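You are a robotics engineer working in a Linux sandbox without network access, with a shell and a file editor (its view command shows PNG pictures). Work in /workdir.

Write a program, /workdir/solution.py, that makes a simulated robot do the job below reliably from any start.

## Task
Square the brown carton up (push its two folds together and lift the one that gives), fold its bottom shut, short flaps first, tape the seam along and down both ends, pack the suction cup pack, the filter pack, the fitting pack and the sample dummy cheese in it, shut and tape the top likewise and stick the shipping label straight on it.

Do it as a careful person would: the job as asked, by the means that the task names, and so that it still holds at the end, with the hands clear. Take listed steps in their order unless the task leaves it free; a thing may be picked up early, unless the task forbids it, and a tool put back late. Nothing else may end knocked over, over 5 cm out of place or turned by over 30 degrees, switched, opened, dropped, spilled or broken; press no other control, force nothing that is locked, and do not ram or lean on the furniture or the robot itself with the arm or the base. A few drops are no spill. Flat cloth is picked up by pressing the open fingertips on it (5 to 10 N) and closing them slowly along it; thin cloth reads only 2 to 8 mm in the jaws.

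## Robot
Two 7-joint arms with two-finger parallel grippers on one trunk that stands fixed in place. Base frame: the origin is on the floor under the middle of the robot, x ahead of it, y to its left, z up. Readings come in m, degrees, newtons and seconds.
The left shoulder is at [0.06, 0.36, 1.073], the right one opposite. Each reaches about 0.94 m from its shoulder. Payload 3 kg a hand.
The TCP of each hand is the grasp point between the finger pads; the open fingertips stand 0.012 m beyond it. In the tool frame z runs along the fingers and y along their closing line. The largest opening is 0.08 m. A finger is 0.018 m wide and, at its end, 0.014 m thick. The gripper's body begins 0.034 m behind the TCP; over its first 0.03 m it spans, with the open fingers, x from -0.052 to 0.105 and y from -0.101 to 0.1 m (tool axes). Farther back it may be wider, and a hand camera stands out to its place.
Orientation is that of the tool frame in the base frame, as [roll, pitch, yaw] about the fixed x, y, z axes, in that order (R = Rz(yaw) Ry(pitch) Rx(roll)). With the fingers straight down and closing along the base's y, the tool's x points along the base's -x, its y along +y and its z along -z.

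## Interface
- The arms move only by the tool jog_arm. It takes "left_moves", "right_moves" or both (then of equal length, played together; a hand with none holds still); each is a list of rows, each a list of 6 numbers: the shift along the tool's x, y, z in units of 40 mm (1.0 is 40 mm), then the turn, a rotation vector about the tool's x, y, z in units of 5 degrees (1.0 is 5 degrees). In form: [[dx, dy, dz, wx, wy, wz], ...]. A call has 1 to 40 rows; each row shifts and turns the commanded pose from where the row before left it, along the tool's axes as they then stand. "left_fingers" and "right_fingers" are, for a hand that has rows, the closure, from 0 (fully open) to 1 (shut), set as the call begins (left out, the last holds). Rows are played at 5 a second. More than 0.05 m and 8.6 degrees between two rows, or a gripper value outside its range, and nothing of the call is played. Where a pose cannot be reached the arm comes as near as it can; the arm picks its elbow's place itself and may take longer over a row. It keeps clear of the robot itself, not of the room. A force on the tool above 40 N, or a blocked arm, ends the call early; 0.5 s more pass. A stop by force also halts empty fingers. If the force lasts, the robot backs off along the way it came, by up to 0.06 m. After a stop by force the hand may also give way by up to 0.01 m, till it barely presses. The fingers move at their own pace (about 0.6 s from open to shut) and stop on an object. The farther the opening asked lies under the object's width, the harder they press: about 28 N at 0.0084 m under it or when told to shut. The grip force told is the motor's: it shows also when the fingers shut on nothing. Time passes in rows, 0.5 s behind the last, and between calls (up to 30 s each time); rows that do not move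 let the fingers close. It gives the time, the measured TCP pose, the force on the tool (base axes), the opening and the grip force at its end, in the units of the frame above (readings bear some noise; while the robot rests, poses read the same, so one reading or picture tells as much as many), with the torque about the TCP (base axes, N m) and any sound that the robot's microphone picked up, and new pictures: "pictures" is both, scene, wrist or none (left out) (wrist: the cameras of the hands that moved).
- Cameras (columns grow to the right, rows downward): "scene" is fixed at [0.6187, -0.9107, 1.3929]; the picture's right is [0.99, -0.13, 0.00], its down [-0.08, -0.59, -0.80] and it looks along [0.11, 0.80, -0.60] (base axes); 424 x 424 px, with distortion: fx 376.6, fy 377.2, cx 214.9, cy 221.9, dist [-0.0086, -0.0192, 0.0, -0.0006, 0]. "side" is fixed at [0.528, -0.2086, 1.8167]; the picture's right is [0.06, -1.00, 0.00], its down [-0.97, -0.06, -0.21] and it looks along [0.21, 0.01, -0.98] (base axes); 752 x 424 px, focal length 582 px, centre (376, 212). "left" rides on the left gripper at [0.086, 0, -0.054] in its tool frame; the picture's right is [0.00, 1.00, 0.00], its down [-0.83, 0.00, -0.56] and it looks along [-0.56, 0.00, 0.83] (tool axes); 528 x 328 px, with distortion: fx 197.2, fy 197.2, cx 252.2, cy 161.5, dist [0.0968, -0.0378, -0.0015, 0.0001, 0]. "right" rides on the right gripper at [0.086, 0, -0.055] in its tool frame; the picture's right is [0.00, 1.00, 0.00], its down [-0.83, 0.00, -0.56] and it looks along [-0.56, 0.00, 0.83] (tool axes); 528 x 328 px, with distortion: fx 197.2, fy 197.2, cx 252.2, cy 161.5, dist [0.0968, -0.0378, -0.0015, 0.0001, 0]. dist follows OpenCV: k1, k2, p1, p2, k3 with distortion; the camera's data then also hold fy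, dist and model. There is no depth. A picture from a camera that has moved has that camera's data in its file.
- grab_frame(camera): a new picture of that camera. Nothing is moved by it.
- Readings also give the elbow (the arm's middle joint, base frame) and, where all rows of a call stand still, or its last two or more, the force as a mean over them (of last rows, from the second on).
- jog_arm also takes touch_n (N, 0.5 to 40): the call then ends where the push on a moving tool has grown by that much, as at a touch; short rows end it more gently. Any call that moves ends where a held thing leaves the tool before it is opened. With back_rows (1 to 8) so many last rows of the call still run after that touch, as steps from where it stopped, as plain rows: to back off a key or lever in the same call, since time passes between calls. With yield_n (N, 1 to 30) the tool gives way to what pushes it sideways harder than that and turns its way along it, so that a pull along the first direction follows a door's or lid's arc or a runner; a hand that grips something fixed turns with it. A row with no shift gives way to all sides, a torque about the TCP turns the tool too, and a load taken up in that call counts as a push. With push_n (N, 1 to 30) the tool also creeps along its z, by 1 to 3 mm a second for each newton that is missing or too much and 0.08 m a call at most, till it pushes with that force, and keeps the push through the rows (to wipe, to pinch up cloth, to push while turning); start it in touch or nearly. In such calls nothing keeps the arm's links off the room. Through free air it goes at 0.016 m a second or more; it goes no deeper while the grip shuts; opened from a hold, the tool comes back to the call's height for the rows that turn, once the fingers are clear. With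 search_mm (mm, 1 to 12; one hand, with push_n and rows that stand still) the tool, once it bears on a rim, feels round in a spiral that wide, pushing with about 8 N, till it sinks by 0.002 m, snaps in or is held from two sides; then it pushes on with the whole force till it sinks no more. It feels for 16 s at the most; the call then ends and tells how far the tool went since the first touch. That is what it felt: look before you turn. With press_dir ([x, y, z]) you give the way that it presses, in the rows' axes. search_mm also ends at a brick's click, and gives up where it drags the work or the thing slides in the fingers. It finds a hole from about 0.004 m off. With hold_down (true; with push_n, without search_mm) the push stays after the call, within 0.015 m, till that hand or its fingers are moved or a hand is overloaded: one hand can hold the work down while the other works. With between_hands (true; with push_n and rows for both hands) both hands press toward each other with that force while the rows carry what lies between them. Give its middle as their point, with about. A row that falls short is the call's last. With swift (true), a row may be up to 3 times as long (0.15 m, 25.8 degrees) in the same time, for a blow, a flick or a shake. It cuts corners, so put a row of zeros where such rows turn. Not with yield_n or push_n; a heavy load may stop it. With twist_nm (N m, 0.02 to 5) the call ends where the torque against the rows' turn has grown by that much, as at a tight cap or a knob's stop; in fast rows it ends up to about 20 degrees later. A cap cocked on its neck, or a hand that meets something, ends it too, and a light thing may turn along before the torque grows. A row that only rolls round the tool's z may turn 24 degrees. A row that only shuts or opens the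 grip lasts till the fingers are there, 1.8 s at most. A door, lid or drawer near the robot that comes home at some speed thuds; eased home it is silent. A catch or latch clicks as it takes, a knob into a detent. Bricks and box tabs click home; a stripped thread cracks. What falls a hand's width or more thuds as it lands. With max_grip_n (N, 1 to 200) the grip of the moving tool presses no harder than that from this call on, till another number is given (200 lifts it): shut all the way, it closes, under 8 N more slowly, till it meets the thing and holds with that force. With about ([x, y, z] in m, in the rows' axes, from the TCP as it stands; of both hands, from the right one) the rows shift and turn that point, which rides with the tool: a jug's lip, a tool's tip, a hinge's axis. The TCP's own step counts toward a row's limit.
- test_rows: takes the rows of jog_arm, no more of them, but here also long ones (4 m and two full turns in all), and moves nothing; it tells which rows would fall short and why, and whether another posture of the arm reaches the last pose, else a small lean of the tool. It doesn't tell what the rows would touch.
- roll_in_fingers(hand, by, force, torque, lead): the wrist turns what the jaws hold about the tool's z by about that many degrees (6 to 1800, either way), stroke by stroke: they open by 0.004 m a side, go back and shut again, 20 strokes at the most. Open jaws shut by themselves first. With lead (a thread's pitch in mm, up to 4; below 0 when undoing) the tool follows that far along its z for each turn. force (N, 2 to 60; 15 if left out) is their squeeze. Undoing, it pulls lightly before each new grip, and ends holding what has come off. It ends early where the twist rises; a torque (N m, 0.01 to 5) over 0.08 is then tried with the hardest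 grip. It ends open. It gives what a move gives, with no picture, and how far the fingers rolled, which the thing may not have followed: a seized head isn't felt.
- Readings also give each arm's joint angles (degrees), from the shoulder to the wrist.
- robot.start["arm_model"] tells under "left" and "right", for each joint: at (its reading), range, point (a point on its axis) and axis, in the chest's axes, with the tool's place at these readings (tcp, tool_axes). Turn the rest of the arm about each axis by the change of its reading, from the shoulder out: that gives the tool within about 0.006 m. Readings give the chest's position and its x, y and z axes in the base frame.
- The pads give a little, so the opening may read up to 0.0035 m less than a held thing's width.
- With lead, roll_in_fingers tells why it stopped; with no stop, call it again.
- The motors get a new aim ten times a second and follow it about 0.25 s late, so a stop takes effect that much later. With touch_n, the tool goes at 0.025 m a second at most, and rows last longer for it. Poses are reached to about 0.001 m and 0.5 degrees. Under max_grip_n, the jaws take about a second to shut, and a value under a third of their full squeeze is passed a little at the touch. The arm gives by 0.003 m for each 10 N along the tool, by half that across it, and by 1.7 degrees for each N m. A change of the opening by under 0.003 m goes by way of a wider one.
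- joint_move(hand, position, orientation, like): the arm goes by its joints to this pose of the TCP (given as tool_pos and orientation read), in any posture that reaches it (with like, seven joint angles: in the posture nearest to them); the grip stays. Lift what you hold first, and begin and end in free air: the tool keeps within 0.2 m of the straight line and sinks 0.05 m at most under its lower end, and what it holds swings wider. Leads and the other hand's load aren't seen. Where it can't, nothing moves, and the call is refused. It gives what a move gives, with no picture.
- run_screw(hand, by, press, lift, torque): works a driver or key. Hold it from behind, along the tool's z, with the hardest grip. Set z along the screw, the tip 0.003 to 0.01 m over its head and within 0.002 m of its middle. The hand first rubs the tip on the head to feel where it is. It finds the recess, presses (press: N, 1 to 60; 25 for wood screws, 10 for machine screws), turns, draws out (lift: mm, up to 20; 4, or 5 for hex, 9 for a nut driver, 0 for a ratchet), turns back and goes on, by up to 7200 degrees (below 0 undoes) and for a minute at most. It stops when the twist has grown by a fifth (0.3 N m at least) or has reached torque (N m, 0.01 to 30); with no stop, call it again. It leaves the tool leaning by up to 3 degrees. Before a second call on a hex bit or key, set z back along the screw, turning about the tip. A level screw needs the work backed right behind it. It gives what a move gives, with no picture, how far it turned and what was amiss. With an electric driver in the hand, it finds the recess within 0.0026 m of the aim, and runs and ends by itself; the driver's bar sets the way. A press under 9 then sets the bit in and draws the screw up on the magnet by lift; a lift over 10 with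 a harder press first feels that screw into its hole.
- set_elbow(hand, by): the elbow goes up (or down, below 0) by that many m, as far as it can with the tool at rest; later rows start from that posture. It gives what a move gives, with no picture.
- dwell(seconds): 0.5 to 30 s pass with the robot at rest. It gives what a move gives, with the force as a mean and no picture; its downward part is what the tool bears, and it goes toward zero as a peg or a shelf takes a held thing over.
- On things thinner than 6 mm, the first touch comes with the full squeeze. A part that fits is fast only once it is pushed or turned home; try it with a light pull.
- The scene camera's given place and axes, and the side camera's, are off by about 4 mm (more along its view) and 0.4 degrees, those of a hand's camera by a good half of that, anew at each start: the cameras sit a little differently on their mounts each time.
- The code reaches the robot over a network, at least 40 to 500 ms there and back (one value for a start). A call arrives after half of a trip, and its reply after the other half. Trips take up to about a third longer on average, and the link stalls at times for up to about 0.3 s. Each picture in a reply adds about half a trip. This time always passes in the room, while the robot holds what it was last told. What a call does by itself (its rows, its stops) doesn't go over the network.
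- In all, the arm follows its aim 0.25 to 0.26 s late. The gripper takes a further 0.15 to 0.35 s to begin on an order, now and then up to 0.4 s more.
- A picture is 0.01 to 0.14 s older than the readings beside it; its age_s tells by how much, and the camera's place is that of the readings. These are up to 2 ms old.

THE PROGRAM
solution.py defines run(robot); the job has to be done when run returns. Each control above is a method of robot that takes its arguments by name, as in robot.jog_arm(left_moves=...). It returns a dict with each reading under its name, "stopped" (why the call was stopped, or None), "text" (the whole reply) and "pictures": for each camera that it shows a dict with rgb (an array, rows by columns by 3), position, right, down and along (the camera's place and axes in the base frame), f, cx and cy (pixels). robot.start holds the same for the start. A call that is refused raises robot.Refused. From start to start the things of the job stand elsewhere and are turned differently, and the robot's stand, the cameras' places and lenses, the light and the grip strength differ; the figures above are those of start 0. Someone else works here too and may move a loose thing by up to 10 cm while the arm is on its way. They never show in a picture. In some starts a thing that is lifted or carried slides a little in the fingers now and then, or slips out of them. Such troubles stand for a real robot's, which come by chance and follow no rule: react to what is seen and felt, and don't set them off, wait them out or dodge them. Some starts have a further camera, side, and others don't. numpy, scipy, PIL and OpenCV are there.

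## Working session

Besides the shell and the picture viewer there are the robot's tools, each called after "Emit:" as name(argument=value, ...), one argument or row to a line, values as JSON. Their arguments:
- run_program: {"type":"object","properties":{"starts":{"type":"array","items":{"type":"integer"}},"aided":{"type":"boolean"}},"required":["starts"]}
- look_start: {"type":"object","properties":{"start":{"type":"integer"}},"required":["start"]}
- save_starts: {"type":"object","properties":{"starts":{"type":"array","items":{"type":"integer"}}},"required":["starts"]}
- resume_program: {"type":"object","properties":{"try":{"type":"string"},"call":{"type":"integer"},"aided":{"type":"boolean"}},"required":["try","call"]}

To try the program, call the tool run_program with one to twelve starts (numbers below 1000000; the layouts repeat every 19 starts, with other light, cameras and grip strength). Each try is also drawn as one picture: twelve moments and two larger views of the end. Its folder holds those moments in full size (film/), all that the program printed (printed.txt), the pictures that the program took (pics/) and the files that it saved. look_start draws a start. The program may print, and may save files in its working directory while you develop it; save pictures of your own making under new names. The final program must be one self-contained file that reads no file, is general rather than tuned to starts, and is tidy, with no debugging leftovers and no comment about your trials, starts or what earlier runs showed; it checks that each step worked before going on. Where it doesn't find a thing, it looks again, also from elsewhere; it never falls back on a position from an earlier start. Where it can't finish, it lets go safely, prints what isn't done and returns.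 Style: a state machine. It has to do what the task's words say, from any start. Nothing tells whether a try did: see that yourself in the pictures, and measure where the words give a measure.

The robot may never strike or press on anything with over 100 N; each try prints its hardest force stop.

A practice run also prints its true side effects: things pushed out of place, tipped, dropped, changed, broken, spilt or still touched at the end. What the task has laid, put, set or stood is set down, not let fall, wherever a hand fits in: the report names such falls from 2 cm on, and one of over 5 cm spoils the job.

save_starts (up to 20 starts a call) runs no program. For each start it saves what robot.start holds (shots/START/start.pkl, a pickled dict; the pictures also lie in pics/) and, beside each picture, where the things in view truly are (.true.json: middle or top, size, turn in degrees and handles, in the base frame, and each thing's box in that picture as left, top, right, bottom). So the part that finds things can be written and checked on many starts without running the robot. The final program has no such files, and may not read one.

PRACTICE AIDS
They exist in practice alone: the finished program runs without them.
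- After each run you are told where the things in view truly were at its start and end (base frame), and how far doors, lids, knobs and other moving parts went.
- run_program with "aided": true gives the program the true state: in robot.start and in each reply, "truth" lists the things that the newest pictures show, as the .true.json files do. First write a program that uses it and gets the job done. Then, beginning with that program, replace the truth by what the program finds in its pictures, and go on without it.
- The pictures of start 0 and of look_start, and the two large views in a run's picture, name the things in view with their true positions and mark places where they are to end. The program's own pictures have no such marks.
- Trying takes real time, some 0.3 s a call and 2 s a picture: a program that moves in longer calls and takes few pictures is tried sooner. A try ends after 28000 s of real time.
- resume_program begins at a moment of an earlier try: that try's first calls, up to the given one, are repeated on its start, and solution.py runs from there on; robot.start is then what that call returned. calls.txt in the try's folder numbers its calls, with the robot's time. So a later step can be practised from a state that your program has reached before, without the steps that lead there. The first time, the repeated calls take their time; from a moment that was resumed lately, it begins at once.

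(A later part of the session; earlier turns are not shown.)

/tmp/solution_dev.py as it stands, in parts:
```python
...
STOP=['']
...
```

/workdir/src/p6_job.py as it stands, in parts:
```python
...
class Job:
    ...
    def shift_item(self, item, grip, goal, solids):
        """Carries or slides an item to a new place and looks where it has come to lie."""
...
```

```bash
cd /workdir && sed -n 40,90p runs/068_start157/log.txt | cut -c1-200; echo; sed -n 279,325p runs/068_start157/log.txt | cut -c1-220
```

```text
# 24 travel:1365 t=55 R[0.834 -0.099 0.860] F[0.3 0.3 0.3] w0.0801 g0 q[13 63 9 53 -3 56 -34]
# 25 look right ['shift_item', 'hover']
    find filter pack at 0.837 -0.098 yaw 133 score 0.80
STATE clear_room call 25 t=55 13:13:50
# 26 travel:1365 t=60 R[0.842 -0.102 0.861] F[0.1 0.6 -0.7] w0.0801 g0 q[20 65 4 50 -33 59 -96]
# 27 look right ['shift_item', 'hover']
    find filter pack at 0.837 -0.098 yaw 133 score 0.81
# 28 travel_down:1551 t=62 R[0.843 -0.103 0.803] F[-0.8 0.0 -0.2] w0.0642 g0 q[21 72 4 45 -33 57 -94]
# 29 reach_in:1389 t=64 R[0.841 -0.103 0.770] F[1.0 0.2 0.1] w0.0642 g0 q[21 77 3 42 -33 56 -94]
# 30 pick:1545 t=66 R[0.841 -0.103 0.770] F[0.3 -1.0 1.2] w0.0417 g42 q[21 77 3 41 -33 56 -94]
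# 31 pick:1547 t=67 R[0.841 -0.103 0.828] F[0.0 -0.2 -0.1] w0.0417 g42 q[21 68 4 49 -33 57 -95]
# 32 travel:1365 t=71 R[0.643 0.129 0.790] F[0.8 -0.7 -0.5] w0.0417 g42 q[38 57 8 76 -45 45 -83]
# 33 set_down:1560 t=73 R[0.641 0.130 0.770] F[-0.6 0.8 0.0] w0.0417 g42 q[38 59 7 75 -45 44 -82] STOP touch
# 34 set_down:1561 t=74 R[0.641 0.130 0.770] F[0.6 -0.8 0.1] w0.0646 g0 q[38 59 7 75 -45 44 -82]
# 35 shift_item:1590 t=76 R[0.641 0.130 0.858] F[0.3 0.7 0.3] w0.0646 g0 q[37 49 10 80 -43 49 -86]
# 36 shift_item:1591 t=78 R[0.641 0.130 0.859] F[0.3 -0.7 -0.6] w0.0801 g0 q[37 49 10 80 -43 49 -86]
# 37 look right ['clear_room', 'shift_item']
    find filter pack at 0.635 0.133 yaw 157 score 0.77
STATE clear_room call 37 t=78 13:14:03
# 38 travel:1365 t=84 R[0.749 -0.015 0.879] F[-0.1 -0.1 -0.8] w0.0801 g0 q[25 54 2 63 -2 63 -3]
# 39 look right ['shift_item', 'hover']
    find suction cup pack at 0.751 -0.014 yaw 107 score 0.83
# 40 travel_down:1551 t=86 R[0.751 -0.015 0.798] F[-0.6 0.1 0.1] w0.0032 g0 q[25 62 2 61 -2 57 -3]
# 41 shift_item:1584 t=87 R[0.751 -0.013 0.788] F[-0.4 0.3 0.4] w0.0032 g0 q[25 64 2 60 -2 56 -2] STOP touch
# 42 shift_item:1586 t=90 R[0.751 -0.013 0.788] F[-1.4 -0.5 5.0] w0.0032 g0 q[25 64 2 60 -2 56 -2]
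# 43 shift_item:1587 t=93 R[0.712 -0.083 0.788] F[1.2 2.6 5.5] w0.0032 g0 q[21 50 2 87 -2 44 -6]
# 44 shift_item:1590 t=95 R[0.713 -0.082 0.875] F[-0.7 -0.1 0.3] w0.0032 g0 q[21 41 2 88 -2 51 -6]
# 45 shift_item:1591 t=97 R[0.713 -0.082 0.876] F[-0.1 0.3 -0.2] w0.0801 g0 q[21 41 2 88 -2 51 -6]
# 46 look right ['clear_room', 'shift_item']
    find suction cup pack at 0.724 -0.065 yaw 107 score 0.85
STATE clear_room call 46 t=97 13:14:13
# 47 travel:1365 t=99 L[0.663 0.581 1.082] F[-0.9 0.2 -0.4] w0.0797 g0 q[-13 27 -7 78 -2 90 -20]
# 48 travel:1365 t=103 R[0.723 -0.072 0.862] F[-0.6 -0.1 -0.1] w0.0801 g0 q[15 47 2 82 39 58 67]
# 49 look right ['shift_item', 'hover']
    find suction cup pack at 0.724 -0.065 yaw 107 score 0.85
# 50 travel_down:1551 t=105 R[0.727 -0.071 0.806] F[0.3 0.2 0.3] w0.0682 g0 q[15 53 3 79 40 55 65]
# 51 reach_in:1389 t=107 R[0.726 -0.072 0.773] F[-0.3 -0.4 -0.4] w0.0682 g0 q[14 57 4 77 40 54 63]
# 52 pick:1545 t=109 R[0.726 -0.072 0.773] F[0.5 0.3 0.3] w0.0445 g43 q[14 57 4 77 40 54 63]
# 53 pick:1547 t=110 R[0.725 -0.071 0.832] F[-0.6 0.4 -0.3] w0.0445 g42 q[15 50 3 80 39 57 66]
# 54 travel:1365 t=119 R[0.704 0.200 0.940] F[-0.1 -0.6 -0.9] w0.0445 g42 q[29 54 19 68 -44 32 -136]
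# 55 travel:1365 t=121 R[0.703 0.200 0.791] F[0.4 0.2 -0.3] w0.0445 g42 q[32 71 13 59 -48 24 -132]
# 56 set_down:1560 t=122 R[0.702 0.202 0.773] F[0.5 -0.4 0.9] w0.0445 g42 q[33 73 13 56 -48 23 -131] STOP touch
# 57 set_down:1561 t=124 R[0.702 0.202 0.773] F[0.2 -0.1 -0.5] w0.0674 g0 q[33 73 13 56 -48 23 -132]
# 58 shift_item:1590 t=126 R[0.702 0.203 0.862] F[-0.4 0.2 -0.4] w0.0674 g0 q[31 62 16 65 -47 27 -133]
# 59 shift_item:1591 t=128 R[0.702 0.203 0.862] F[-0.4 -0.7 0.0] w0.0796 g0 q[31 62 16 65 -47 27 -133]
# 60 look right ['clear_room', 'shift_item']
    find suction cup pack at 0.708 0.205 yaw 25 score 0.84
STATE clear_room call 60 t=128 13:14:29
STATE lay_straight call 60 t=128 13:14:29
# 61 travel:1365 t=136 R[0.763 -0.362 0.982] F[-0.6 0.0 -0.1] w0.0796 g0 q[3 45 -5 63 3 88 -2]
# 62 look right ['lay_straight', 'look_from']

STATE pack_top call 208 t=524 13:18:26
# 209 travel:1365 t=528 R[0.664 -0.599 1.082] F[0.0 -0.4 0.2] w0.0478 g0 q[-21 28 1 75 -6 91 -19]
# 210 travel:1365 t=531 L[0.709 0.203 0.879] F[0.2 0.6 0.5] w0.0800 g0 q[-11 38 28 99 -22 50 -93]
# 211 look left ['shift_item', 'hover']
    find suction cup pack at 0.708 0.205 yaw 25 score 0.85
# 212 travel_down:1551 t=533 L[0.710 0.206 0.800] F[0.4 -0.7 -0.2] w0.0049 g0 q[-9 46 25 98 -27 42 -91]
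# 213 shift_item:1584 t=535 L[0.709 0.205 0.788] F[-0.3 0.7 0.9] w0.0049 g0 q[-8 47 24 97 -27 42 -91] STOP touch
# 214 shift_item:1586 t=537 L[0.709 0.205 0.788] F[-1.4 0.9 5.1] w0.0044 g0 q[-8 47 24 97 -27 42 -91]
# 215 shift_item:1587 t=539 L[0.756 0.218 0.788] F[-0.2 -0.8 6.0] w0.0047 g0 q[-7 54 24 84 -26 48 -95]
# 216 shift_item:1590 t=541 L[0.757 0.218 0.876] F[0.6 0.4 1.1] w0.0049 g0 q[-9 45 26 86 -23 55 -96]
# 217 shift_item:1591 t=543 L[0.757 0.218 0.876] F[-0.6 -0.2 0.4] w0.0800 g0 q[-9 45 26 86 -23 55 -96]
# 218 look left ['pack', 'shift_item']
    find suction cup pack at 0.749 0.216 yaw 25 score 0.84
STATE pack_top call 218 t=543 13:18:37
# 219 travel:1365 t=546 L[0.750 0.216 0.877] F[0.1 -0.2 0.0] w0.0800 g0 q[-9 44 26 88 -22 54 -96]
# 220 look left ['shift_item', 'hover']
    find suction cup pack at 0.749 0.217 yaw 25 score 0.84
# 221 travel_down:1551 t=549 L[0.750 0.218 0.802] F[0.2 0.3 0.9] w0.0045 g0 q[-8 51 24 87 -25 47 -95]
# 222 shift_item:1584 t=550 L[0.749 0.218 0.788] F[-0.7 0.6 1.1] w0.0045 g0 q[-7 52 23 87 -25 46 -94] STOP touch
# 223 shift_item:1586 t=552 L[0.749 0.218 0.788] F[-1.4 0.2 4.0] w0.0051 g1 q[-7 52 23 87 -25 46 -94]
# 224 shift_item:1587 t=555 L[0.700 0.216 0.788] F[1.1 -0.5 5.6] w0.0044 g0 q[-9 45 23 100 -26 40 -91]
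# 225 shift_item:1590 t=556 L[0.700 0.217 0.874] F[0.4 -0.3 0.1] w0.0048 g0 q[-12 36 28 102 -21 47 -94]
# 226 shift_item:1591 t=559 L[0.700 0.217 0.875] F[0.7 0.3 -0.6] w0.0799 g0 q[-12 36 28 102 -21 47 -94]
# 227 look left ['pack', 'shift_item']
    find suction cup pack at 0.700 0.214 yaw 25 score 0.85
STATE pack_top call 227 t=559 13:18:45
# 228 travel:1365 t=562 L[0.700 0.211 0.881] F[0.0 -0.2 0.2] w0.0799 g0 q[-11 35 27 102 -21 48 -94]
# 229 look left ['shift_item', 'hover']
    find suction cup pack at 0.700 0.214 yaw 25 score 0.84
# 230 travel_down:1551 t=564 L[0.700 0.214 0.797] F[-0.6 -0.7 -0.7] w0.0044 g0 q[-9 44 24 101 -26 41 -92]
# 231 shift_item:1584 t=565 L[0.700 0.215 0.788] F[0.2 0.1 1.1] w0.0044 g0 q[-8 45 23 100 -26 40 -92] STOP touch
# 232 shift_item:1586 t=568 L[0.700 0.215 0.788] F[-2.8 0.5 6.0] w0.0048 g1 q[-9 45 23 100 -26 40 -92]
# 233 shift_item:1587 t=569 L[0.703 0.216 0.788] F[0.8 0.0 1.2] w0.0044 g0 q[-9 45 23 100 -26 40 -92] STOP stopped in row 2 (left hand): the force on the tool passed its limit at 40 N (the readings are from after the sto
PRINT pack: stopped in row 2 (left hand): the force on the tool passed its limit at 40 N (the readings are from after the stop); the commanded pose is now the measured one
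# 234 open_and_rise:1347 t=570 R[0.664 -0.598 1.082] F[0.2 0.8 0.0] w0.0677 g0 q[-21 28 1 75 -6 91 -19]
# 235 open_and_rise:1347 t=572 L[0.703 0.216 0.788] F[-1.3 -0.2 -0.1] w0.0244 g0 q[-8 45 23 100 -26 40 -92]
# 236 open_and_rise:1349 t=574 L[0.702 0.216 0.843] F[0.1 0.3 -0.2] w0.0244 g0 q[-10 39 26 101 -23 44 -93]
# 237 travel:1365 t=578 L[0.663 0.179 1.083] F[-1.2 -0.1 1.4] w0.0244 g0 q[3 25 15 82 -2 89 18]
STATE check_packed_top call 237 t=578 13:18:54
# 238 travel:1365 t=581 R[0.699 -0.207 1.018] F[-0.3 -0.7 -0.4] w0.0800 g0 q[4 32 12 79 -3 84 15]
# 239 look right ['see_box', 'look_from']
    box [ 0.6948 -0.2094  0.8377] yaw 0.6 skew 1.8 score 0.66 spread 0.018
    find suction cup pack NONE
    tumbled suction cup pack None | true None None None
    find suction cup pack NONE
    tumbled suction cup pack None | true None None None
STATE pack_top call 239 t=581 13:18:57
```

```bash
cd /workdir && sed -n 420,450p src/p6_job.py; grep -n "def " src/p6_job.py | sed -n '45,120p'
```

```text
            if not arms.go(hand, grip.pose.up(-0.025), touch_n=2, step=0.004):
                raise Setback(f"the {item.name} is not to be felt")
            arms.press(hand, 5)
            arms.press(hand, 5, to=arms.aim[hand].shifted(goal.p - self.site.items[item].p), step=0.006)
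        self.tries[item.name] += 1
        self.site.items[item] = goal
        arms.go(hand, arms.within_reach(hand, arms.aim[hand].up(0.09)), step=0.02)
        arms.grip(hand, 0)
        self.site.items[item] = item.find([self.look(hand)], goal.p, (0.13, 0.13)) or self.see_item(item)

    # ------------------------------------------------------------ squaring the carton up

    def lay_straight(self):
        """Slides the flat carton under the fingertips to where both hands get at its folds."""
        arms, site, goal = self.arms, self.site, self.sheet_spot
        self.stand_by("left")
        sheet = site.carton = self.see_sheet([self.look_from("right", *site.carton.p[:2], self.table + 0.23)])
        askew = min(2.5 + 0.5 * self.tries["lay_straight"], 6)
        if norm(sheet.p - goal.p) < 0.014 and abs(sheet.yaw - goal.yaw) < askew:
            return self.square_up
        if self.tries["lay_straight"] > 12:
            raise Setback("the flat carton doesn't come to lie straight")
        # The fingers slip on the card, so they turn ahead of it by as much as it lagged the last time.
        followed = np.clip((sheet.yaw - self.dragged[0]) / self.dragged[1], 0.35, 0.9) if self.dragged else 0.9
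        turn = (goal.yaw - sheet.yaw) / followed
        self.dragged = (sheet.yaw, turn) if abs(turn) > 4 else None
        pose = pointing(sheet.at(0, 0, 0.013), sheet.across, 90)
        self.travel(right=pose.up(0.012))
        if not arms.go("right", pose.up(-0.008), touch_n=3, step=0.004):
            raise Setback("the flat carton is not to be felt")
        arms.press("right", 10)
459:    def square_up(self):
464:        def axes(lean):
477:        def both(shear, lift, left_lean, right_lean, shift):
500:    def stand_up(self):
527:    def check_card(self, hand):
531:    def true_up(self):
542:        def pinches(place, skew, lift=0.0):
547:        def sheared(skew, lift=0.005):
567:    def spread_flaps(self):
582:    def fold_short_flaps(self):
607:    def fold_left_flap(self):
622:    def fold_right_flap(self):
633:    def fold_down(self, hand, way):
641:    def hold_flaps(self):
656:    def see_seam(self):
667:    def take_gun(self):
691:    def roller(self, a, h, lean):
695:    def roller_offset(self):
700:    def roller_place(self):
706:    def gun_beside(self, a):
711:    def swing_gun(self, start, goal):
720:    def roller_touch(self, a, h, lean, force):
726:    def aim_gun(self):
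748:    def roll_on_end(self, end, height, first_push, turn=0):
765:    def roll(self, stations):
773:    def check_gun(self):
777:    def tape_runs(self):
781:    def tape_far_half(self):
793:    def shift_hold(self):
806:    def tape_near_half(self):
810:    def cut_tape(self):
835:    def return_gun(self):
862:    def fetch_gun(self):
890:    def shift_box(self, spot):
899:    def push_gun(self, grip, way, force):
912:    def turn_gun(self, gun, grip, goal, end):
932:    def check_tape(self):
947:    def squeeze(self, dip):
958:    def turn_over(self):
962:        def both(half, dip, roll=0.0, lift=0.0, homeward=0.0):
983:    def berth(self, item):
997:    def pack(self):
1031:    def check_packed(self):
1048:    def take_label(self):
1071:    def push_aside(self, goal):
1079:    def lay_label(self):
1106:    def pin_label(self):
1122:    def press_label(self):
1139:    def check_label(self):
1148:def run(robot):
```

```bash
cd /workdir && awk '/def turn_over/,0' src/p6_job.py; cat tools/mc.py; cat /tmp/gt.py
```

```text
    def turn_over(self):
        """Lifts the carton between both hands, turns it end over end and sets it on its taped bottom."""
        arms, box = self.arms, self.box

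        def both(half, dip, roll=0.0, lift=0.0, homeward=0.0):
            place = Place(box.p + homeward * at_height(self.spot.p - box.p, 0), (1 - homeward) * box.yaw)
            return [on_wall(place, hand, half, dip, roll).up(lift) for hand in HANDS]

        half, drop = self.squeeze(40), self.RIM[False] - self.RIM[True] - 0.004
        way = [both(half, 40)] * 2 + [both(half, 40 - 40 * f, 0, 0.1 * f) for f in np.linspace(0.1, 1, 10)]
        way += [both(half, 0, roll, 0.1, roll / 180) for roll in range(15, 181, 15)]
        way += [both(half, -32 * f, 180, 0.1 - (0.085 + drop) * f, 1) for f in np.linspace(0.1, 1, 10)]
        arms.move(*zip(*way), step=0.02, turn=6)
        if (arms.force("left") - arms.force("right")) @ box.across < 2.5:
            raise Setback("the carton has slipped from between the hands")
        arms.move(*both(half, -32, 180, -drop - 0.012, 1), touch_n=2, step=0.003)
        self.flaps, self.skew, self.upright = "up", 0.0, True
        arms.move(*([arms.aim[hand].shifted(SIDE[hand] * d * Y) for d in (0.02, 0.04)] for hand in HANDS))
        self.cruise = self.table + 0.24
        self.box = Place(self.spot.at(0, 0, self.RIM[True]), 0.0)
        self.stand_by(*HANDS)
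        return self.see_again

    # ------------------------------------------------------------ packing

    def berth(self, item):
        """Where an item is to stand in the carton: on the floor, else on the pile that it fills best or the lowest."""
        floor, options = self.table + self.FLOOR, []
        for end in (1, -1):
            place = Place(self.box.at(end * 0.037), self.box.yaw + 90 * (1 - end))
            rim = footprint(place, *item.spans) + item.aside * place.along
            under = [solid for solid in self.packed if solid.place.outside(rim, solid.half).min() < -0.002]
            base, cost = max(under, key=lambda solid: solid.top, default=None), 0
            if base:
                spare = self.box.p[2] - 0.0155 - base.top - item.size[2]
                cost = (spare if spare > 0 else 1 - spare) + 0.5 * (base.place.outside(place.p, base.half) > 0)
            options.append((cost, Place(at_height(place.p, base.top if base else floor), place.yaw)))
        return min(options, key=lambda option: option[0])[1]

    def pack(self):
        """Brings the next item within the right hand's reach or, once it is, sets it into the carton."""
        arms, site, box = self.arms, self.site, self.box
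        if not site.items:
            return self.fold_short_flaps
        if self.tries["pack"] > 30:
            raise Setback("packing makes no headway")
        item, solids = next(iter(site.items)), site.open_box(box)
        grip = site.packing_grip(item, box)
        if grip is None:
            move = site.carry(item, box, solids, solids, True) or site.slide(item, solids, solids)
            if move is None:
                site.items[item] = self.see_item(item)
                raise Setback(f"no hand can get at the {item.name}")
            self.shift_item(item, *move, solids)
            return self.pack
        grip = self.hover(item, grip)
        if grip is None:
            return self.pack
        self.pick(grip)
        berth = self.berth(item)
        pose = pointing(berth.at(0, 0, item.size[2] - item.depth), berth.along, 90)
        self.travel(right=pose.at_height(box.p[2] + 0.125))
        self.check_grip()
        arms.go("right", pose.at_height(box.p[2] + 0.085))
        stacked = berth.p[2] > self.table + 0.02
        arms.go("right", pose.up(-0.003), touch_n=16 if stacked else 24, step=0.005)
        if arms.pose("right").p[2] - pose.p[2] > (0.012 if stacked else 0.032):
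            raise Setback(f"the {item.name} doesn't go down into the carton")
        arms.grip("right", 1 - (grip.width + 0.012) / OPENING)
        self.load = None
        arms.go("right", pose.at_height(box.p[2] + 0.1), step=0.025)
        return self.check_packed

    def check_packed(self):
        """Looks whether the item whose turn it is lies in the carton, and notes the room that it takes there."""
        item = next(iter(self.site.items))
        berth = self.berth(item)
        shot = self.see_box(berth.along)
        floor = at_height(self.box.p, self.table + self.FLOOR)
        inside = 0.085, 0.06
        place = item.find([shot], at_height(floor, berth.p[2]), inside) or item.find([shot], floor, inside)
        if place or item.glimpsed(shot, level_grid(floor + 0.04 * Z, (0.095, 0.065), 0.003)):
            place = place or berth
            self.packed.append(Solid(place, item.half, place.p[2] + item.size[2]))
            del self.site.items[item]
            self.done("pack the " + item.name)
        return self.pack

    # ------------------------------------------------------------ the label

    def take_label(self):
        arms, site = self.arms, self.site
        hand, moved = site.label_plan(self.box, 0.018 if self.tries["take_label"] == 1 else 0.004)
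        if norm(moved.p - self.box.p) > 0.01:
            self.push_aside(moved)
            return self.take_label
        old = site.label
        self.stand_by(OTHER[hand], beside=old.p[1])
        site.label = self.see_label([self.look_from(hand, old.p[0] - 0.06, old.p[1], self.table + 0.22)])
        if norm(site.label.p - old.p) > 0.02 and self.tries["take_label"] < 8:
            return self.take_label
        grip, way = site.label_grip(hand), site.label.along
        self.travel(**{hand: grip.shifted(-0.035 * way), hand[0] + "f": 0.5})
        self.reach_in(**{hand: grip}, force=4)
        # The lower jaw lifts the stiff label's edge to the jaws' slant before they shut, lest they lever it.
        arms.grip(hand, 0.75)
        arms.go(hand, grip.shifted(0.016 * Z + 0.003 * way), step=0.004)
        for closure in (0.9, 1):
            arms.grip(hand, closure)
        arms.go(hand, grip.shifted(0.07 * Z - 0.04 * way), step=0.006)
        self.labeller = hand
        return self.lay_label

    def push_aside(self, goal):
        self.stand_by("left", beside=goal.p[1])
        self.travel(right=on_wall(self.box, "right", 0.095, 45), rf=0)
        self.arms.go("right", on_wall(goal, "right", 0.075, 45), step=0.008)
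        self.arms.go("right", on_wall(goal, "right", 0.1, 45))
        self.box = goal
        self.see_box()

    def lay_label(self):
        """One hand lays the label's free end on the carton, and the other one's camera sees that it is straight."""
        arms, box, hand = self.arms, self.box, self.labeller
        presser, label = OTHER[hand], label_place(box)
        view, goal = on_label(label, presser, 0.07, 0.065), label.at(0.031)
        lay = Pose(label.at(-0.052, 0, 0.036), frame(box.along - Z, SIDE[hand] * box.across))
        self.stand_by(presser, beside=box.p[1])
        self.travel(**{hand: lay.up(0.03), hand[0] + "f": 1})
        arms.go(hand, lay, step=0.008)
        self.travel(**{presser: arms.within_reach(presser, view), presser[0] + "f": 0})
        end = LABEL_END.find([self.look(presser)], goal, (0.009, 0.04))
        if end is None:
            shot = self.look_from(presser, *self.site.label.at(-0.08)[:2], self.table + 0.24)
            if LABEL.find([shot], self.site.label.p, (0.03, 0.03)):
                raise Setback("the label has stayed on its feeder")
            # A label that sits askew in the jaws doesn't reach down as far.
            lay = lay.shifted(0.008 * (box.along - Z))
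            arms.go(hand, lay, step=0.004)
            self.travel(**{presser: arms.within_reach(presser, view)})
            end = LABEL_END.find([self.look(presser)], goal, (0.009, 0.04))
        for _ in range(3):
            if end and (abs(end.yaw - box.yaw) > 3 or norm(end.p - goal) > 0.007):
                former, lay = lay, lay.turned(rot(Z, box.yaw - end.yaw), end.p).shifted(goal - end.p)
                arms.go(hand, [former.up(0.025), lay.up(0.025), lay], step=0.008, turn=4)
                end = LABEL_END.find([self.look(presser)], goal, (0.009, 0.04))
        return self.pin_label

    def pin_label(self):
        """The free hand presses the label's end on, and the other one lets go."""
        arms, box, hand, label = self.arms, self.box, self.labeller, label_place(self.box)
        presser, lay = OTHER[hand], arms.aim[hand]
        arms.go(presser, on_label(label, presser, 0.036, 0.025), self.DAB_CLOSURE[presser], step=0.015)
        if not arms.go(presser, on_label(label, presser, 0.036, -0.01), touch_n=6, step=0.004):
            raise Setback("the carton's top is not to be felt")
        arms.press(presser, 8, rows=5, hold_down=True)
        arms.grip(hand, 0.85)
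        arms.go(hand, lay.shifted(-0.04 * box.along), step=0.005)
        arms.go(hand, lay.shifted(-0.05 * box.along + 0.03 * Z + 0.25 * SIDE[hand] * box.across))
        self.stand_by(hand, beside=box.p[1])
        arms.true_up(presser)
        arms.go(presser, arms.aim[presser].up(0.04), step=0.015)
        return self.press_label

    def press_label(self):
        """Looks where the label has come to lie and presses it on along its length."""
        arms, hand = self.arms, OTHER[self.labeller]
        label = STUCK_LABEL.find([self.see_box()], self.box.p, (0.08, 0.06))
        if label is None and self.tries["lay_label"] < 3:
            # It may have clung to the fingers that brought it.
            return self.lay_label
        label = label or label_place(self.box)
        self.stand_by(self.labeller, beside=self.box.p[1])
        self.travel(**{hand: on_label(label, hand, 0.042, 0.035), hand[0] + "f": self.DAB_CLOSURE[hand]})
        for a in (0.042, 0, -0.04):
            arms.go(hand, on_label(label, hand, a, 0.014), step=0.015)
            if not arms.go(hand, on_label(label, hand, a, -0.012), touch_n=8, step=0.003):
                raise Setback("the label is not to be felt")
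            arms.go(hand, arms.aim[hand].up(0.025), step=0.012)
        return self.check_label

    def check_label(self):
        label = STUCK_LABEL.find([self.see_box()], self.box.p, (0.08, 0.06))
        self.stand_by(*HANDS, beside=self.box.p[1])
        if not label or abs(label.yaw - self.box.yaw) > 6:
            raise Setback("the label is not to be seen straight on the carton")
        self.done("stick the label on")
        return None


def run(robot):
    Job(robot).run()
exec(open('/workdir/tools/gt.py').read())
import time
cv2.setNumThreads(1)
part=int(os.environ['PART']); N=int(os.environ.get('N',8)); only=os.environ.get('ONLY')
files={}
for f in sorted(glob.glob('/workdir/runs/06[35]_start*/state_0[01]*_clear_room.pkl'),reverse=True):
    s=int(f.split('_start')[1].split('/')[0]); g=sorted(glob.glob(os.path.dirname(f)+'/state_*clear_room.pkl'))[0]; files.setdefault(s%19,g)
def rollout(job,items,tries,phase,record=None):
    site=job.site; site.items=dict(items); job.tries=Counter(tries); moves=[]
    def shift(item,grip,goal,solids):
        if record is not None and grip.width: record.append((dict(site.items),Counter(job.tries),ph[0],item))
        site.items[item]=goal; job.tries[item.name]+=1; moves.append(('C' if grip.width else 'S')+str(ITEMS.index(item)))
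    job.shift_item=shift; job.see_item=lambda item:site.items[item]; ph=[phase]
    try:
        while ph[0]=='clear':
            job.tries['clear_room']+=1
            if job.clear_room().__name__!='clear_room': ph[0]='pack'
        box=job.box=Place(job.spot.at(0,0,.098),0.)
        for i in range(30):
            if not site.items: return 'ok',moves
            item,solids=next(iter(site.items)),site.open_box(box)
            if site.packing_grip(item,box):
                if record is not None: record.append((dict(site.items),Counter(job.tries),'pack',item))
                del site.items[item]; moves.append('P'); continue
            move=job.plan_fetch(item) if hasattr(job,'plan_fetch') else site.carry(item,box,solids,solids,True) or site.slide(item,solids,solids)
            if move is None: raise Setback('no hand for '+item.name+str(site.items[item].p.round(3)))
            shift(*(move if len(move)==3 else (item,*move)),solids)
        return 'loop',moves
    except Setback as e: return str(e),moves
for lay in sorted(files)[part::2]:
    if only and str(lay) not in [o.split(':')[0] for o in only.split(',')]: continue
    job=job_at(files[lay]); site=job.site; rec=[]; t=time.time()
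    r=rollout(job,site.items,{},'clear',rec); builtins.print('LAYOUT',lay,r,'%.0fs'%(time.time()-t),flush=True)
    rng=np.random.default_rng(lay+100*int(os.environ.get('SEED',0))); n=0
    while n<N:
        items,tries,phase,item=rec[rng.integers(len(rec))]; d=rng.uniform(.06,.1)*heading(rng.uniform(0,360))
        new=Place(items[item].p+d,items[item].yaw); site.items=dict(items); rim=footprint(new,*item.spans)
        near=site.sheet() if phase=='clear' else [block(job.spot,(-.108,.108),(-.078,.078),1)]
        if site.gap(rim,site.fixed()+site.loose(item)+near).min()<.008 or site._lookup(site.inset,rim).min()<.01: continue
        n+=1
        if only and f'{lay}:{n}' not in only.split(','): continue
        t=time.time(); r=rollout(job,{**items,item:new},tries,phase)
        builtins.print('  ','OK ' if r[0]=='ok' else 'BAD',f'{lay}:{n}',phase,item.name,items[item].p[:2].round(3),'->',new.p[:2].round(3),round(new.yaw),r,'%.0fs'%(time.time()-t),flush=True)
import os,sys
os.chdir('/tmp')
src=''.join(open(f'/workdir/src/{f}.py').read() for f in ('p1_arms','p2_shot','p3_find','p4_box','p5_plan','p6_job','dev0'))
exec(src)
import zlib,glob
d1=open('/workdir/src/dev1.py').read(); exec(d1[d1.index('def dec'):d1.index('def run')])
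class R: start=pickle.load(open('/workdir/shots/0/start.pkl','rb'))
def job_at(f):
    n,call,d,aim=pickle.loads(zlib.decompress(open(f,'rb').read())); job=Job(R); job.__dict__.update({k:dec(v,job) for k,v in d.items()}); return job
```

```bash
cd /workdir && grep -h "shift_item.*force on the tool" runs/0[4-6]*/log.txt | cut -c1-170; echo; grep -l "shift_item.*force on the tool" runs/0[4-6]*/log.txt; echo; grep -c "shift_item.*STOP touch" runs/0[56]*/log.txt | grep -v ":0"; grep -n "def press" -A16 src/p1_arms.py; sed -n 228,236p runs/068_start157/calls.txt | cut -c1-400
```

```text
# 45 shift_item:1397 t=105 L[0.711 0.108 0.780] F[0.2 0.0 0.1] w0.0047 g0 q[10 50 12 89 -14 43 -31] STOP stopped in row 3 (left hand): the force on the tool passed its li
# 55 shift_item:1397 t=127 L[0.726 0.134 0.780] F[-0.8 0.9 1.5] w0.0041 g0 q[9 51 12 87 -14 43 -34] STOP stopped in row 7 (left hand): the force on the tool passed its li
# 200 shift_item:1478 t=509 L[0.678 0.128 0.788] F[-0.4 0.5 2.0] w0.0036 g0 q[-1 46 24 99 -26 40 -84] STOP stopped in row 6 (left hand): the force on the tool passed its 
# 233 shift_item:1587 t=569 L[0.703 0.216 0.788] F[0.8 0.0 1.2] w0.0044 g0 q[-9 45 23 100 -26 40 -92] STOP stopped in row 2 (left hand): the force on the tool passed its 
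# 264 shift_item:1587 t=630 L[0.745 0.215 0.788] F[-0.8 0.3 3.0] w0.0030 g0 q[-3 50 18 88 -20 44 -67] STOP stopped in row 11 (left hand): the force on the tool passed its
# 387 shift_item:1587 t=850 L[0.712 0.211 0.788] F[0.7 0.1 1.3] w0.0034 g0 q[-4 46 19 97 -20 40 -95] STOP stopped in row 4 (left hand): the force on the tool passed its l
# 400 shift_item:1587 t=879 L[0.749 0.211 0.788] F[-0.2 1.1 1.7] w0.0046 g0 q[-2 51 17 87 -19 45 -97] STOP stopped in row 7 (left hand): the force on the tool passed its 
# 424 shift_item:1587 t=926 L[0.696 0.212 0.788] F[0.2 0.4 0.9] w0.0036 g0 q[-3 43 17 102 -19 38 -95] STOP stopped in row 2 (left hand): the force on the tool passed its 
# 437 shift_item:1587 t=954 L[0.700 0.209 0.788] F[-0.4 -0.4 1.4] w0.0044 g0 q[-3 44 17 100 -19 39 -95] STOP stopped in row 2 (left hand): the force on the tool passed it
# 450 shift_item:1587 t=984 L[0.727 0.208 0.788] F[-0.3 0.2 2.9] w0.0051 g0 q[-2 48 16 93 -18 42 -96] STOP stopped in row 7 (left hand): the force on the tool passed its 

runs/055_start100/log.txt
runs/063_start116/log.txt
runs/068_start157/log.txt

runs/051_start43/log.txt:1
runs/051_start44/log.txt:2
runs/051_start49/log.txt:2
runs/051_start57/log.txt:1
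runs/052_start59/log.txt:1
runs/052_start61/log.txt:1
runs/052_start76/log.txt:2
runs/053_start61/log.txt:1
runs/053_start81/log.txt:2
runs/053_start82/log.txt:1
runs/053_start84/log.txt:1
runs/053_start87/log.txt:1
runs/054_start61/log.txt:1
runs/054_start82/log.txt:1
runs/054_start87/log.txt:2
runs/055_start100/log.txt:3
runs/055_start101/log.txt:2
runs/055_start95/log.txt:1
runs/055_start99/log.txt:1
runs/056_start100/log.txt:1
runs/056_start101/log.txt:1
runs/056_start95/log.txt:1
runs/056_start99/log.txt:1
runs/057_start100/log.txt:1
runs/057_start101/log.txt:1
runs/057_start95/log.txt:1
runs/057_start99/log.txt:1
runs/058_start106/log.txt:2
runs/063_start116/log.txt:2
runs/063_start119/log.txt:1
runs/063_start120/log.txt:1
runs/063_start125/log.txt:2
runs/064_start101/log.txt:1
runs/064_start95/log.txt:1
runs/064_start99/log.txt:1
runs/065_start133/log.txt:1
runs/065_start137/log.txt:1
runs/065_start138/log.txt:1
runs/067_start139/log.txt:2
runs/067_start144/log.txt:2
runs/068_start156/log.txt:1
runs/068_start157/log.txt:28
runs/068_start158/log.txt:2
runs/068_start163/log.txt:2
250:    def press(self, hand, force, rows=8, toward=-Z, to=None, **options):
251-        """Presses with this force, standing still or moving on to the given poses."""
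252-        way = [float(v) for v in self.aim[hand].R.T @ toward]
253-        self.go(hand, to or [self.aim[hand]] * rows, push_n=force, press_dir=way, **options)
254-
255-    def wound(self, hand):
256-        q = self.joints(hand)
257-        return q[1] < 0 or abs(q[0]) > 55 or abs(q[2]) > 40 or abs(q[4]) > 100
258-
259-    def swing_to(self, hand, pose):
260-        """Goes to a pose by the joints, into the posture with the elbow up and nothing wound."""
261-        first = -SIDE[hand] * azimuth(pose.p - self.shoulder[hand])
262-        like = [float(first), 25.0, 0.0, 95.0, 0.0, 55.0, float(self._roll(hand, pose))]
263-        orientation = Rotation.from_matrix(pose.R).as_euler("xyz", degrees=True)
264-        self._take(self.robot.joint_move(hand=hand, position=[float(v) for v in pose.p],
265-                                         orientation=[float(v) for v in orientation], like=like))
266-        self.aim[hand] = self.pose(hand)
228 561.8 s jog_arm
229 561.9 s grab_frame
230 563.9 s jog_arm
231 565.4 s jog_arm
232 567.7 s jog_arm
233 568.6 s jog_arm
234 570.4 s jog_arm
235 572.1 s jog_arm
236 573.5 s jog_arm
```

```bash
cd /workdir && cat /tmp/fin.py; cat /tmp/snap.py; rm -f v/a.png; R=068 python3 - < /tmp/fin.py; R=068 python3 - < /tmp/snap.py
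```

```text
exec(open('/workdir/vt.py').read())
R=os.environ['R']; ims=[]
for d in sorted(glob.glob(f'/workdir/runs/{R}_start*'),key=lambda s:int(s.split('start')[1])):
    fs=sorted(glob.glob(d+'/shot_*.pkl')); meta=[(f,pickle.load(open(f,'rb'))) for f in fs]
    row=[]
    for st in ('check_tape','check_tape_top'):
        sh=[f for f,p in meta if p.get('extra',{}).get('state')==st][-3:]
        if len(sh)<3: row+= [np.zeros((100,300,3))]; continue
        part=[]
        S=load(sh[1]); box=Place(*S.extra['box'])
        S0=load(sh[0]); top=S0.sample(S0.colour,np.array([[box.at(a,b,.002) for a in np.arange(-.11,.11,.0015)] for b in np.arange(.075,-.075,-.0015)]))
        ends=[]
        for f,end in zip(sh[1:],(-1,1)):
            S=load(f); ends.append(S.sample(S.colour,np.array([[box.at(end*.108,b,-h) for h in np.arange(0,.1,.0015)[::end]] for b in np.arange(.075,-.075,-.0015)])))
        row.append(np.hstack([ends[0],top,ends[1],np.zeros((len(top),6,3))]))
    sh=[f for f,p in meta if p.get('extra',{}).get('state')=='check_label_top']
    if sh:
        S=load(sh[-1]); box=Place(*S.extra['box']); row.append(S.sample(S.colour,np.array([[box.at(a,b,.002) for a in np.arange(-.12,.12,.0015)] for b in np.arange(.075,-.075,-.0015)])))
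    h=max(r.shape[0] for r in row); im=np.ascontiguousarray(np.hstack([np.pad(r,((0,h-r.shape[0]),(0,0),(0,0))) for r in row]).clip(0,255).astype(np.uint8))
    cv2.putText(im,d.split('start')[1],(2,14),0,.5,(255,255,255),1); ims.append(np.pad(im,((0,4),(0,10),(0,0))))
save(ims,2)
import re,glob,os
from collections import Counter
C=Counter()
for f in sorted(glob.glob('/workdir/runs/%s_start*/log.txt'%os.environ.get('R','06[357]'))):
    st=None;tilt=0
    for l in open(f):
        if l.startswith('STATE'): st=l.split()[1]; k=0; rolled=False
        g=re.match(r'\s+roller \S+ tilt (\S+)',l)
        if g: tilt=float(g.group(1))
        if st and st.startswith('cut_tape') and l.startswith('#'):
            if 'roll_on_end' in l: rolled=True
            elif rolled: k+=1
            if 'snap' in l: C[(st,tilt>30,k)]+=1
        elif 'snap' in l and l.startswith('#'): C[(st,)]+=1
print(sorted(C.items()))
(624, 1488, 3)
[(('cut_tape', False, 3), 2), (('cut_tape', False, 4), 5), (('cut_tape', False, 5), 2), (('cut_tape', True, 2), 1), (('cut_tape', True, 4), 2), (('cut_tape_top', False, 4), 7), (('cut_tape_top', False, 5), 1), (('cut_tape_top', True, 0), 1), (('cut_tape_top', True, 3), 1), (('cut_tape_top', True, 4), 2)]
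```

View /workdir/v/a.png

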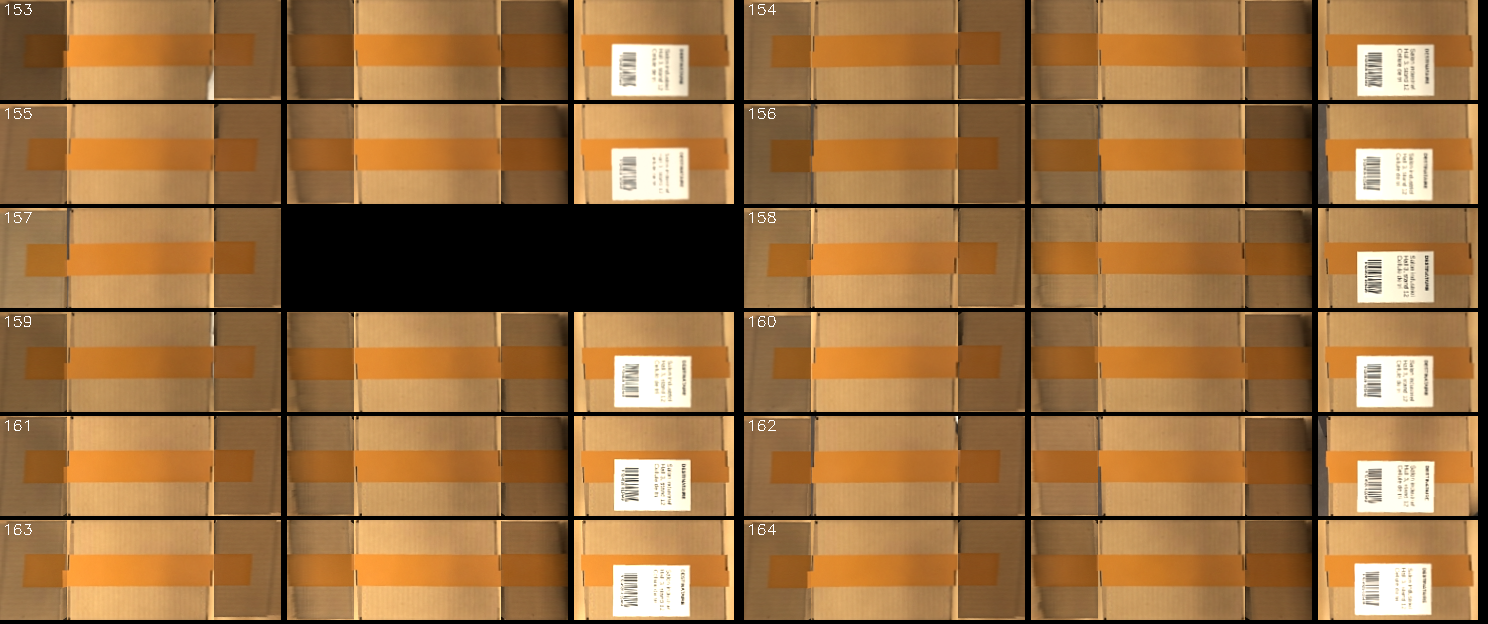

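```bash
cd /workdir && for f in runs/0[56]*/log.txt; do awk -v f=$f '/shift_item.*STOP touch/{n=NR} n&&NR==n+2{print f, $5,$6,$7,$11, ($0~/force on the tool/)?"FORCE":""}' $f; done | awk '{h=substr($2,1,1); c[h]++; if($6=="FORCE") b[h]++} END{for(k in c) print k,c[k],b[k]+0}'; grep -n "shift_item" runs/068_start157/log.txt | grep -v look | sed -n '8,60p' | cut -c1-110
```

```text
R 9 0
L 77 10
83:# 58 shift_item:1590 t=126 R[0.702 0.203 0.862] F[-0.4 0.2 -0.4] w0.0674 g0 q[31 62 16 65 -47 27 -133]
84:# 59 shift_item:1591 t=128 R[0.702 0.203 0.862] F[-0.4 -0.7 0.0] w0.0796 g0 q[31 62 16 65 -47 27 -133]
285:# 213 shift_item:1584 t=535 L[0.709 0.205 0.788] F[-0.3 0.7 0.9] w0.0049 g0 q[-8 47 24 97 -27 42 -91] STOP
286:# 214 shift_item:1586 t=537 L[0.709 0.205 0.788] F[-1.4 0.9 5.1] w0.0044 g0 q[-8 47 24 97 -27 42 -91]
287:# 215 shift_item:1587 t=539 L[0.756 0.218 0.788] F[-0.2 -0.8 6.0] w0.0047 g0 q[-7 54 24 84 -26 48 -95]
288:# 216 shift_item:1590 t=541 L[0.757 0.218 0.876] F[0.6 0.4 1.1] w0.0049 g0 q[-9 45 26 86 -23 55 -96]
289:# 217 shift_item:1591 t=543 L[0.757 0.218 0.876] F[-0.6 -0.2 0.4] w0.0800 g0 q[-9 45 26 86 -23 55 -96]
297:# 222 shift_item:1584 t=550 L[0.749 0.218 0.788] F[-0.7 0.6 1.1] w0.0045 g0 q[-7 52 23 87 -25 46 -94] STOP
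298:# 223 shift_item:1586 t=552 L[0.749 0.218 0.788] F[-1.4 0.2 4.0] w0.0051 g1 q[-7 52 23 87 -25 46 -94]
299:# 224 shift_item:1587 t=555 L[0.700 0.216 0.788] F[1.1 -0.5 5.6] w0.0044 g0 q[-9 45 23 100 -26 40 -91]
300:# 225 shift_item:1590 t=556 L[0.700 0.217 0.874] F[0.4 -0.3 0.1] w0.0048 g0 q[-12 36 28 102 -21 47 -94]
301:# 226 shift_item:1591 t=559 L[0.700 0.217 0.875] F[0.7 0.3 -0.6] w0.0799 g0 q[-12 36 28 102 -21 47 -94]
309:# 231 shift_item:1584 t=565 L[0.700 0.215 0.788] F[0.2 0.1 1.1] w0.0044 g0 q[-8 45 23 100 -26 40 -92] STOP
310:# 232 shift_item:1586 t=568 L[0.700 0.215 0.788] F[-2.8 0.5 6.0] w0.0048 g1 q[-9 45 23 100 -26 40 -92]
311:# 233 shift_item:1587 t=569 L[0.703 0.216 0.788] F[0.8 0.0 1.2] w0.0044 g0 q[-9 45 23 100 -26 40 -92] STOP
331:# 244 shift_item:1584 t=594 L[0.703 0.215 0.788] F[-0.4 0.1 0.7] w0.0030 g0 q[-8 45 22 100 -25 40 -92] STO
332:# 245 shift_item:1586 t=596 L[0.702 0.215 0.788] F[-1.3 0.9 5.5] w0.0035 g1 q[-8 45 22 100 -25 40 -92]
333:# 246 shift_item:1587 t=598 L[0.750 0.215 0.788] F[-1.5 0.2 5.5] w0.0032 g0 q[-6 52 22 87 -24 46 -95]
334:# 247 shift_item:1590 t=600 L[0.749 0.215 0.875] F[0.5 -0.1 -0.7] w0.0032 g0 q[-8 43 25 89 -21 53 -96]
335:# 248 shift_item:1591 t=602 L[0.749 0.215 0.875] F[-0.3 0.2 0.3] w0.0798 g0 q[-8 43 25 89 -21 53 -96]
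343:# 253 shift_item:1584 t=609 L[0.738 0.215 0.788] F[0.2 -0.2 -0.3] w0.0045 g0 q[-6 50 22 90 -24 44 -94] STO
344:# 254 shift_item:1586 t=611 L[0.738 0.215 0.788] F[-1.7 0.2 4.6] w0.0046 g0 q[-6 50 22 90 -24 44 -94]
345:# 255 shift_item:1587 t=614 L[0.689 0.216 0.788] F[2.4 0.7 7.4] w0.0044 g0 q[-8 43 22 103 -25 38 -92]
346:# 256 shift_item:1590 t=615 L[0.688 0.216 0.875] F[0.8 0.4 0.9] w0.0043 g0 q[-11 34 26 105 -20 46 -94]
347:# 257 shift_item:1591 t=618 L[0.688 0.216 0.875] F[0.1 0.5 -0.1] w0.0801 g0 q[-11 34 26 105 -20 46 -94]
355:# 262 shift_item:1584 t=625 L[0.692 0.214 0.788] F[0.8 -0.1 0.7] w0.0031 g0 q[-4 43 18 103 -20 38 -64] STO
356:# 263 shift_item:1586 t=627 L[0.692 0.215 0.788] F[-2.8 0.7 6.3] w0.0035 g1 q[-4 43 18 103 -20 38 -64]
357:# 264 shift_item:1587 t=630 L[0.745 0.215 0.788] F[-0.8 0.3 3.0] w0.0030 g0 q[-3 50 18 88 -20 44 -67] STOP
381:# 277 shift_item:1584 t=658 L[0.730 0.214 0.788] F[-0.2 0.2 -0.1] w0.0049 g0 q[-4 48 19 93 -21 43 -96] STO
382:# 278 shift_item:1586 t=660 L[0.731 0.214 0.788] F[-1.9 0.2 4.1] w0.0051 g1 q[-4 48 19 92 -21 43 -96]
383:# 279 shift_item:1587 t=662 L[0.681 0.212 0.788] F[2.5 -0.9 6.4] w0.0046 g0 q[-6 42 20 105 -22 36 -93]
384:# 280 shift_item:1590 t=664 L[0.680 0.213 0.875] F[-0.1 0.2 -1.3] w0.0047 g0 q[-9 32 24 107 -18 44 -96]
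385:# 281 shift_item:1591 t=666 L[0.680 0.213 0.875] F[0.9 -0.5 -0.4] w0.0798 g0 q[-8 32 24 107 -18 44 -96]
393:# 286 shift_item:1584 t=673 L[0.681 0.214 0.788] F[0.0 0.4 1.2] w0.0033 g0 q[-6 42 20 105 -22 37 -94] STOP
394:# 287 shift_item:1586 t=675 L[0.681 0.214 0.788] F[-2.2 1.0 4.6] w0.0032 g0 q[-6 42 20 105 -22 37 -94]
395:# 288 shift_item:1587 t=678 L[0.761 0.214 0.788] F[-1.9 -0.3 5.1] w0.0036 g0 q[-3 53 19 83 -21 47 -98]
396:# 289 shift_item:1590 t=680 L[0.761 0.214 0.877] F[-0.1 -0.9 -0.2] w0.0036 g0 q[-5 44 22 85 -19 55 -100]
397:# 290 shift_item:1591 t=682 L[0.761 0.214 0.876] F[-0.5 -0.1 0.6] w0.0798 g0 q[-5 45 22 85 -19 55 -100]
405:# 295 shift_item:1584 t=690 L[0.758 0.213 0.788] F[-0.6 0.1 1.0] w0.0048 g0 q[-0 52 15 84 -16 46 -70] STOP
406:# 296 shift_item:1586 t=692 L[0.758 0.213 0.788] F[-1.5 0.2 5.3] w0.0048 g0 q[-0 52 15 84 -16 46 -69]
407:# 297 shift_item:1587 t=694 L[0.709 0.213 0.788] F[1.7 -0.6 4.4] w0.0044 g0 q[-1 44 15 99 -17 39 -67]
408:# 298 shift_item:1590 t=696 L[0.708 0.214 0.876] F[0.0 0.2 -0.1] w0.0048 g0 q[-3 35 18 100 -14 47 -69]
409:# 299 shift_item:1591 t=698 L[0.708 0.214 0.876] F[0.5 -0.6 0.2] w0.0797 g0 q[-3 35 18 100 -14 47 -69]
417:# 304 shift_item:1584 t=705 L[0.708 0.214 0.788] F[0.3 0.0 -0.3] w0.0041 g0 q[-4 45 19 98 -21 40 -95] STOP
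418:# 305 shift_item:1586 t=707 L[0.708 0.214 0.788] F[0.4 -0.1 4.1] w0.0032 g0 q[-4 45 19 99 -21 40 -95]
419:# 306 shift_item:1587 t=710 L[0.757 0.213 0.788] F[-2.2 -0.7 5.9] w0.0035 g0 q[-3 52 18 84 -20 47 -97]
420:# 307 shift_item:1590 t=711 L[0.760 0.214 0.875] F[-0.4 -0.1 -1.3] w0.0039 g0 q[-4 44 21 85 -18 54 -99]
421:# 308 shift_item:1591 t=714 L[0.761 0.214 0.876] F[-0.3 -0.2 0.2] w0.0795 g0 q[-4 44 21 85 -18 54 -99]
429:# 313 shift_item:1584 t=721 L[0.752 0.214 0.788] F[0.3 0.3 0.4] w0.0042 g0 q[0 51 14 87 -16 44 -69] STOP t
430:# 314 shift_item:1586 t=723 L[0.752 0.214 0.788] F[-1.7 0.4 5.5] w0.0041 g0 q[0 51 14 86 -16 45 -69]
431:# 315 shift_item:1587 t=726 L[0.703 0.214 0.788] F[3.7 1.1 5.4] w0.0042 g0 q[-1 44 15 100 -16 38 -67]
432:# 316 shift_item:1590 t=727 L[0.701 0.214 0.875] F[0.1 0.9 0.0] w0.0042 g0 q[-3 34 18 102 -13 46 -69]
433:# 317 shift_item:1591 t=730 L[0.701 0.214 0.876] F[-0.9 -0.4 -0.3] w0.0799 g0 q[-3 34 18 102 -13 46 -69]
```

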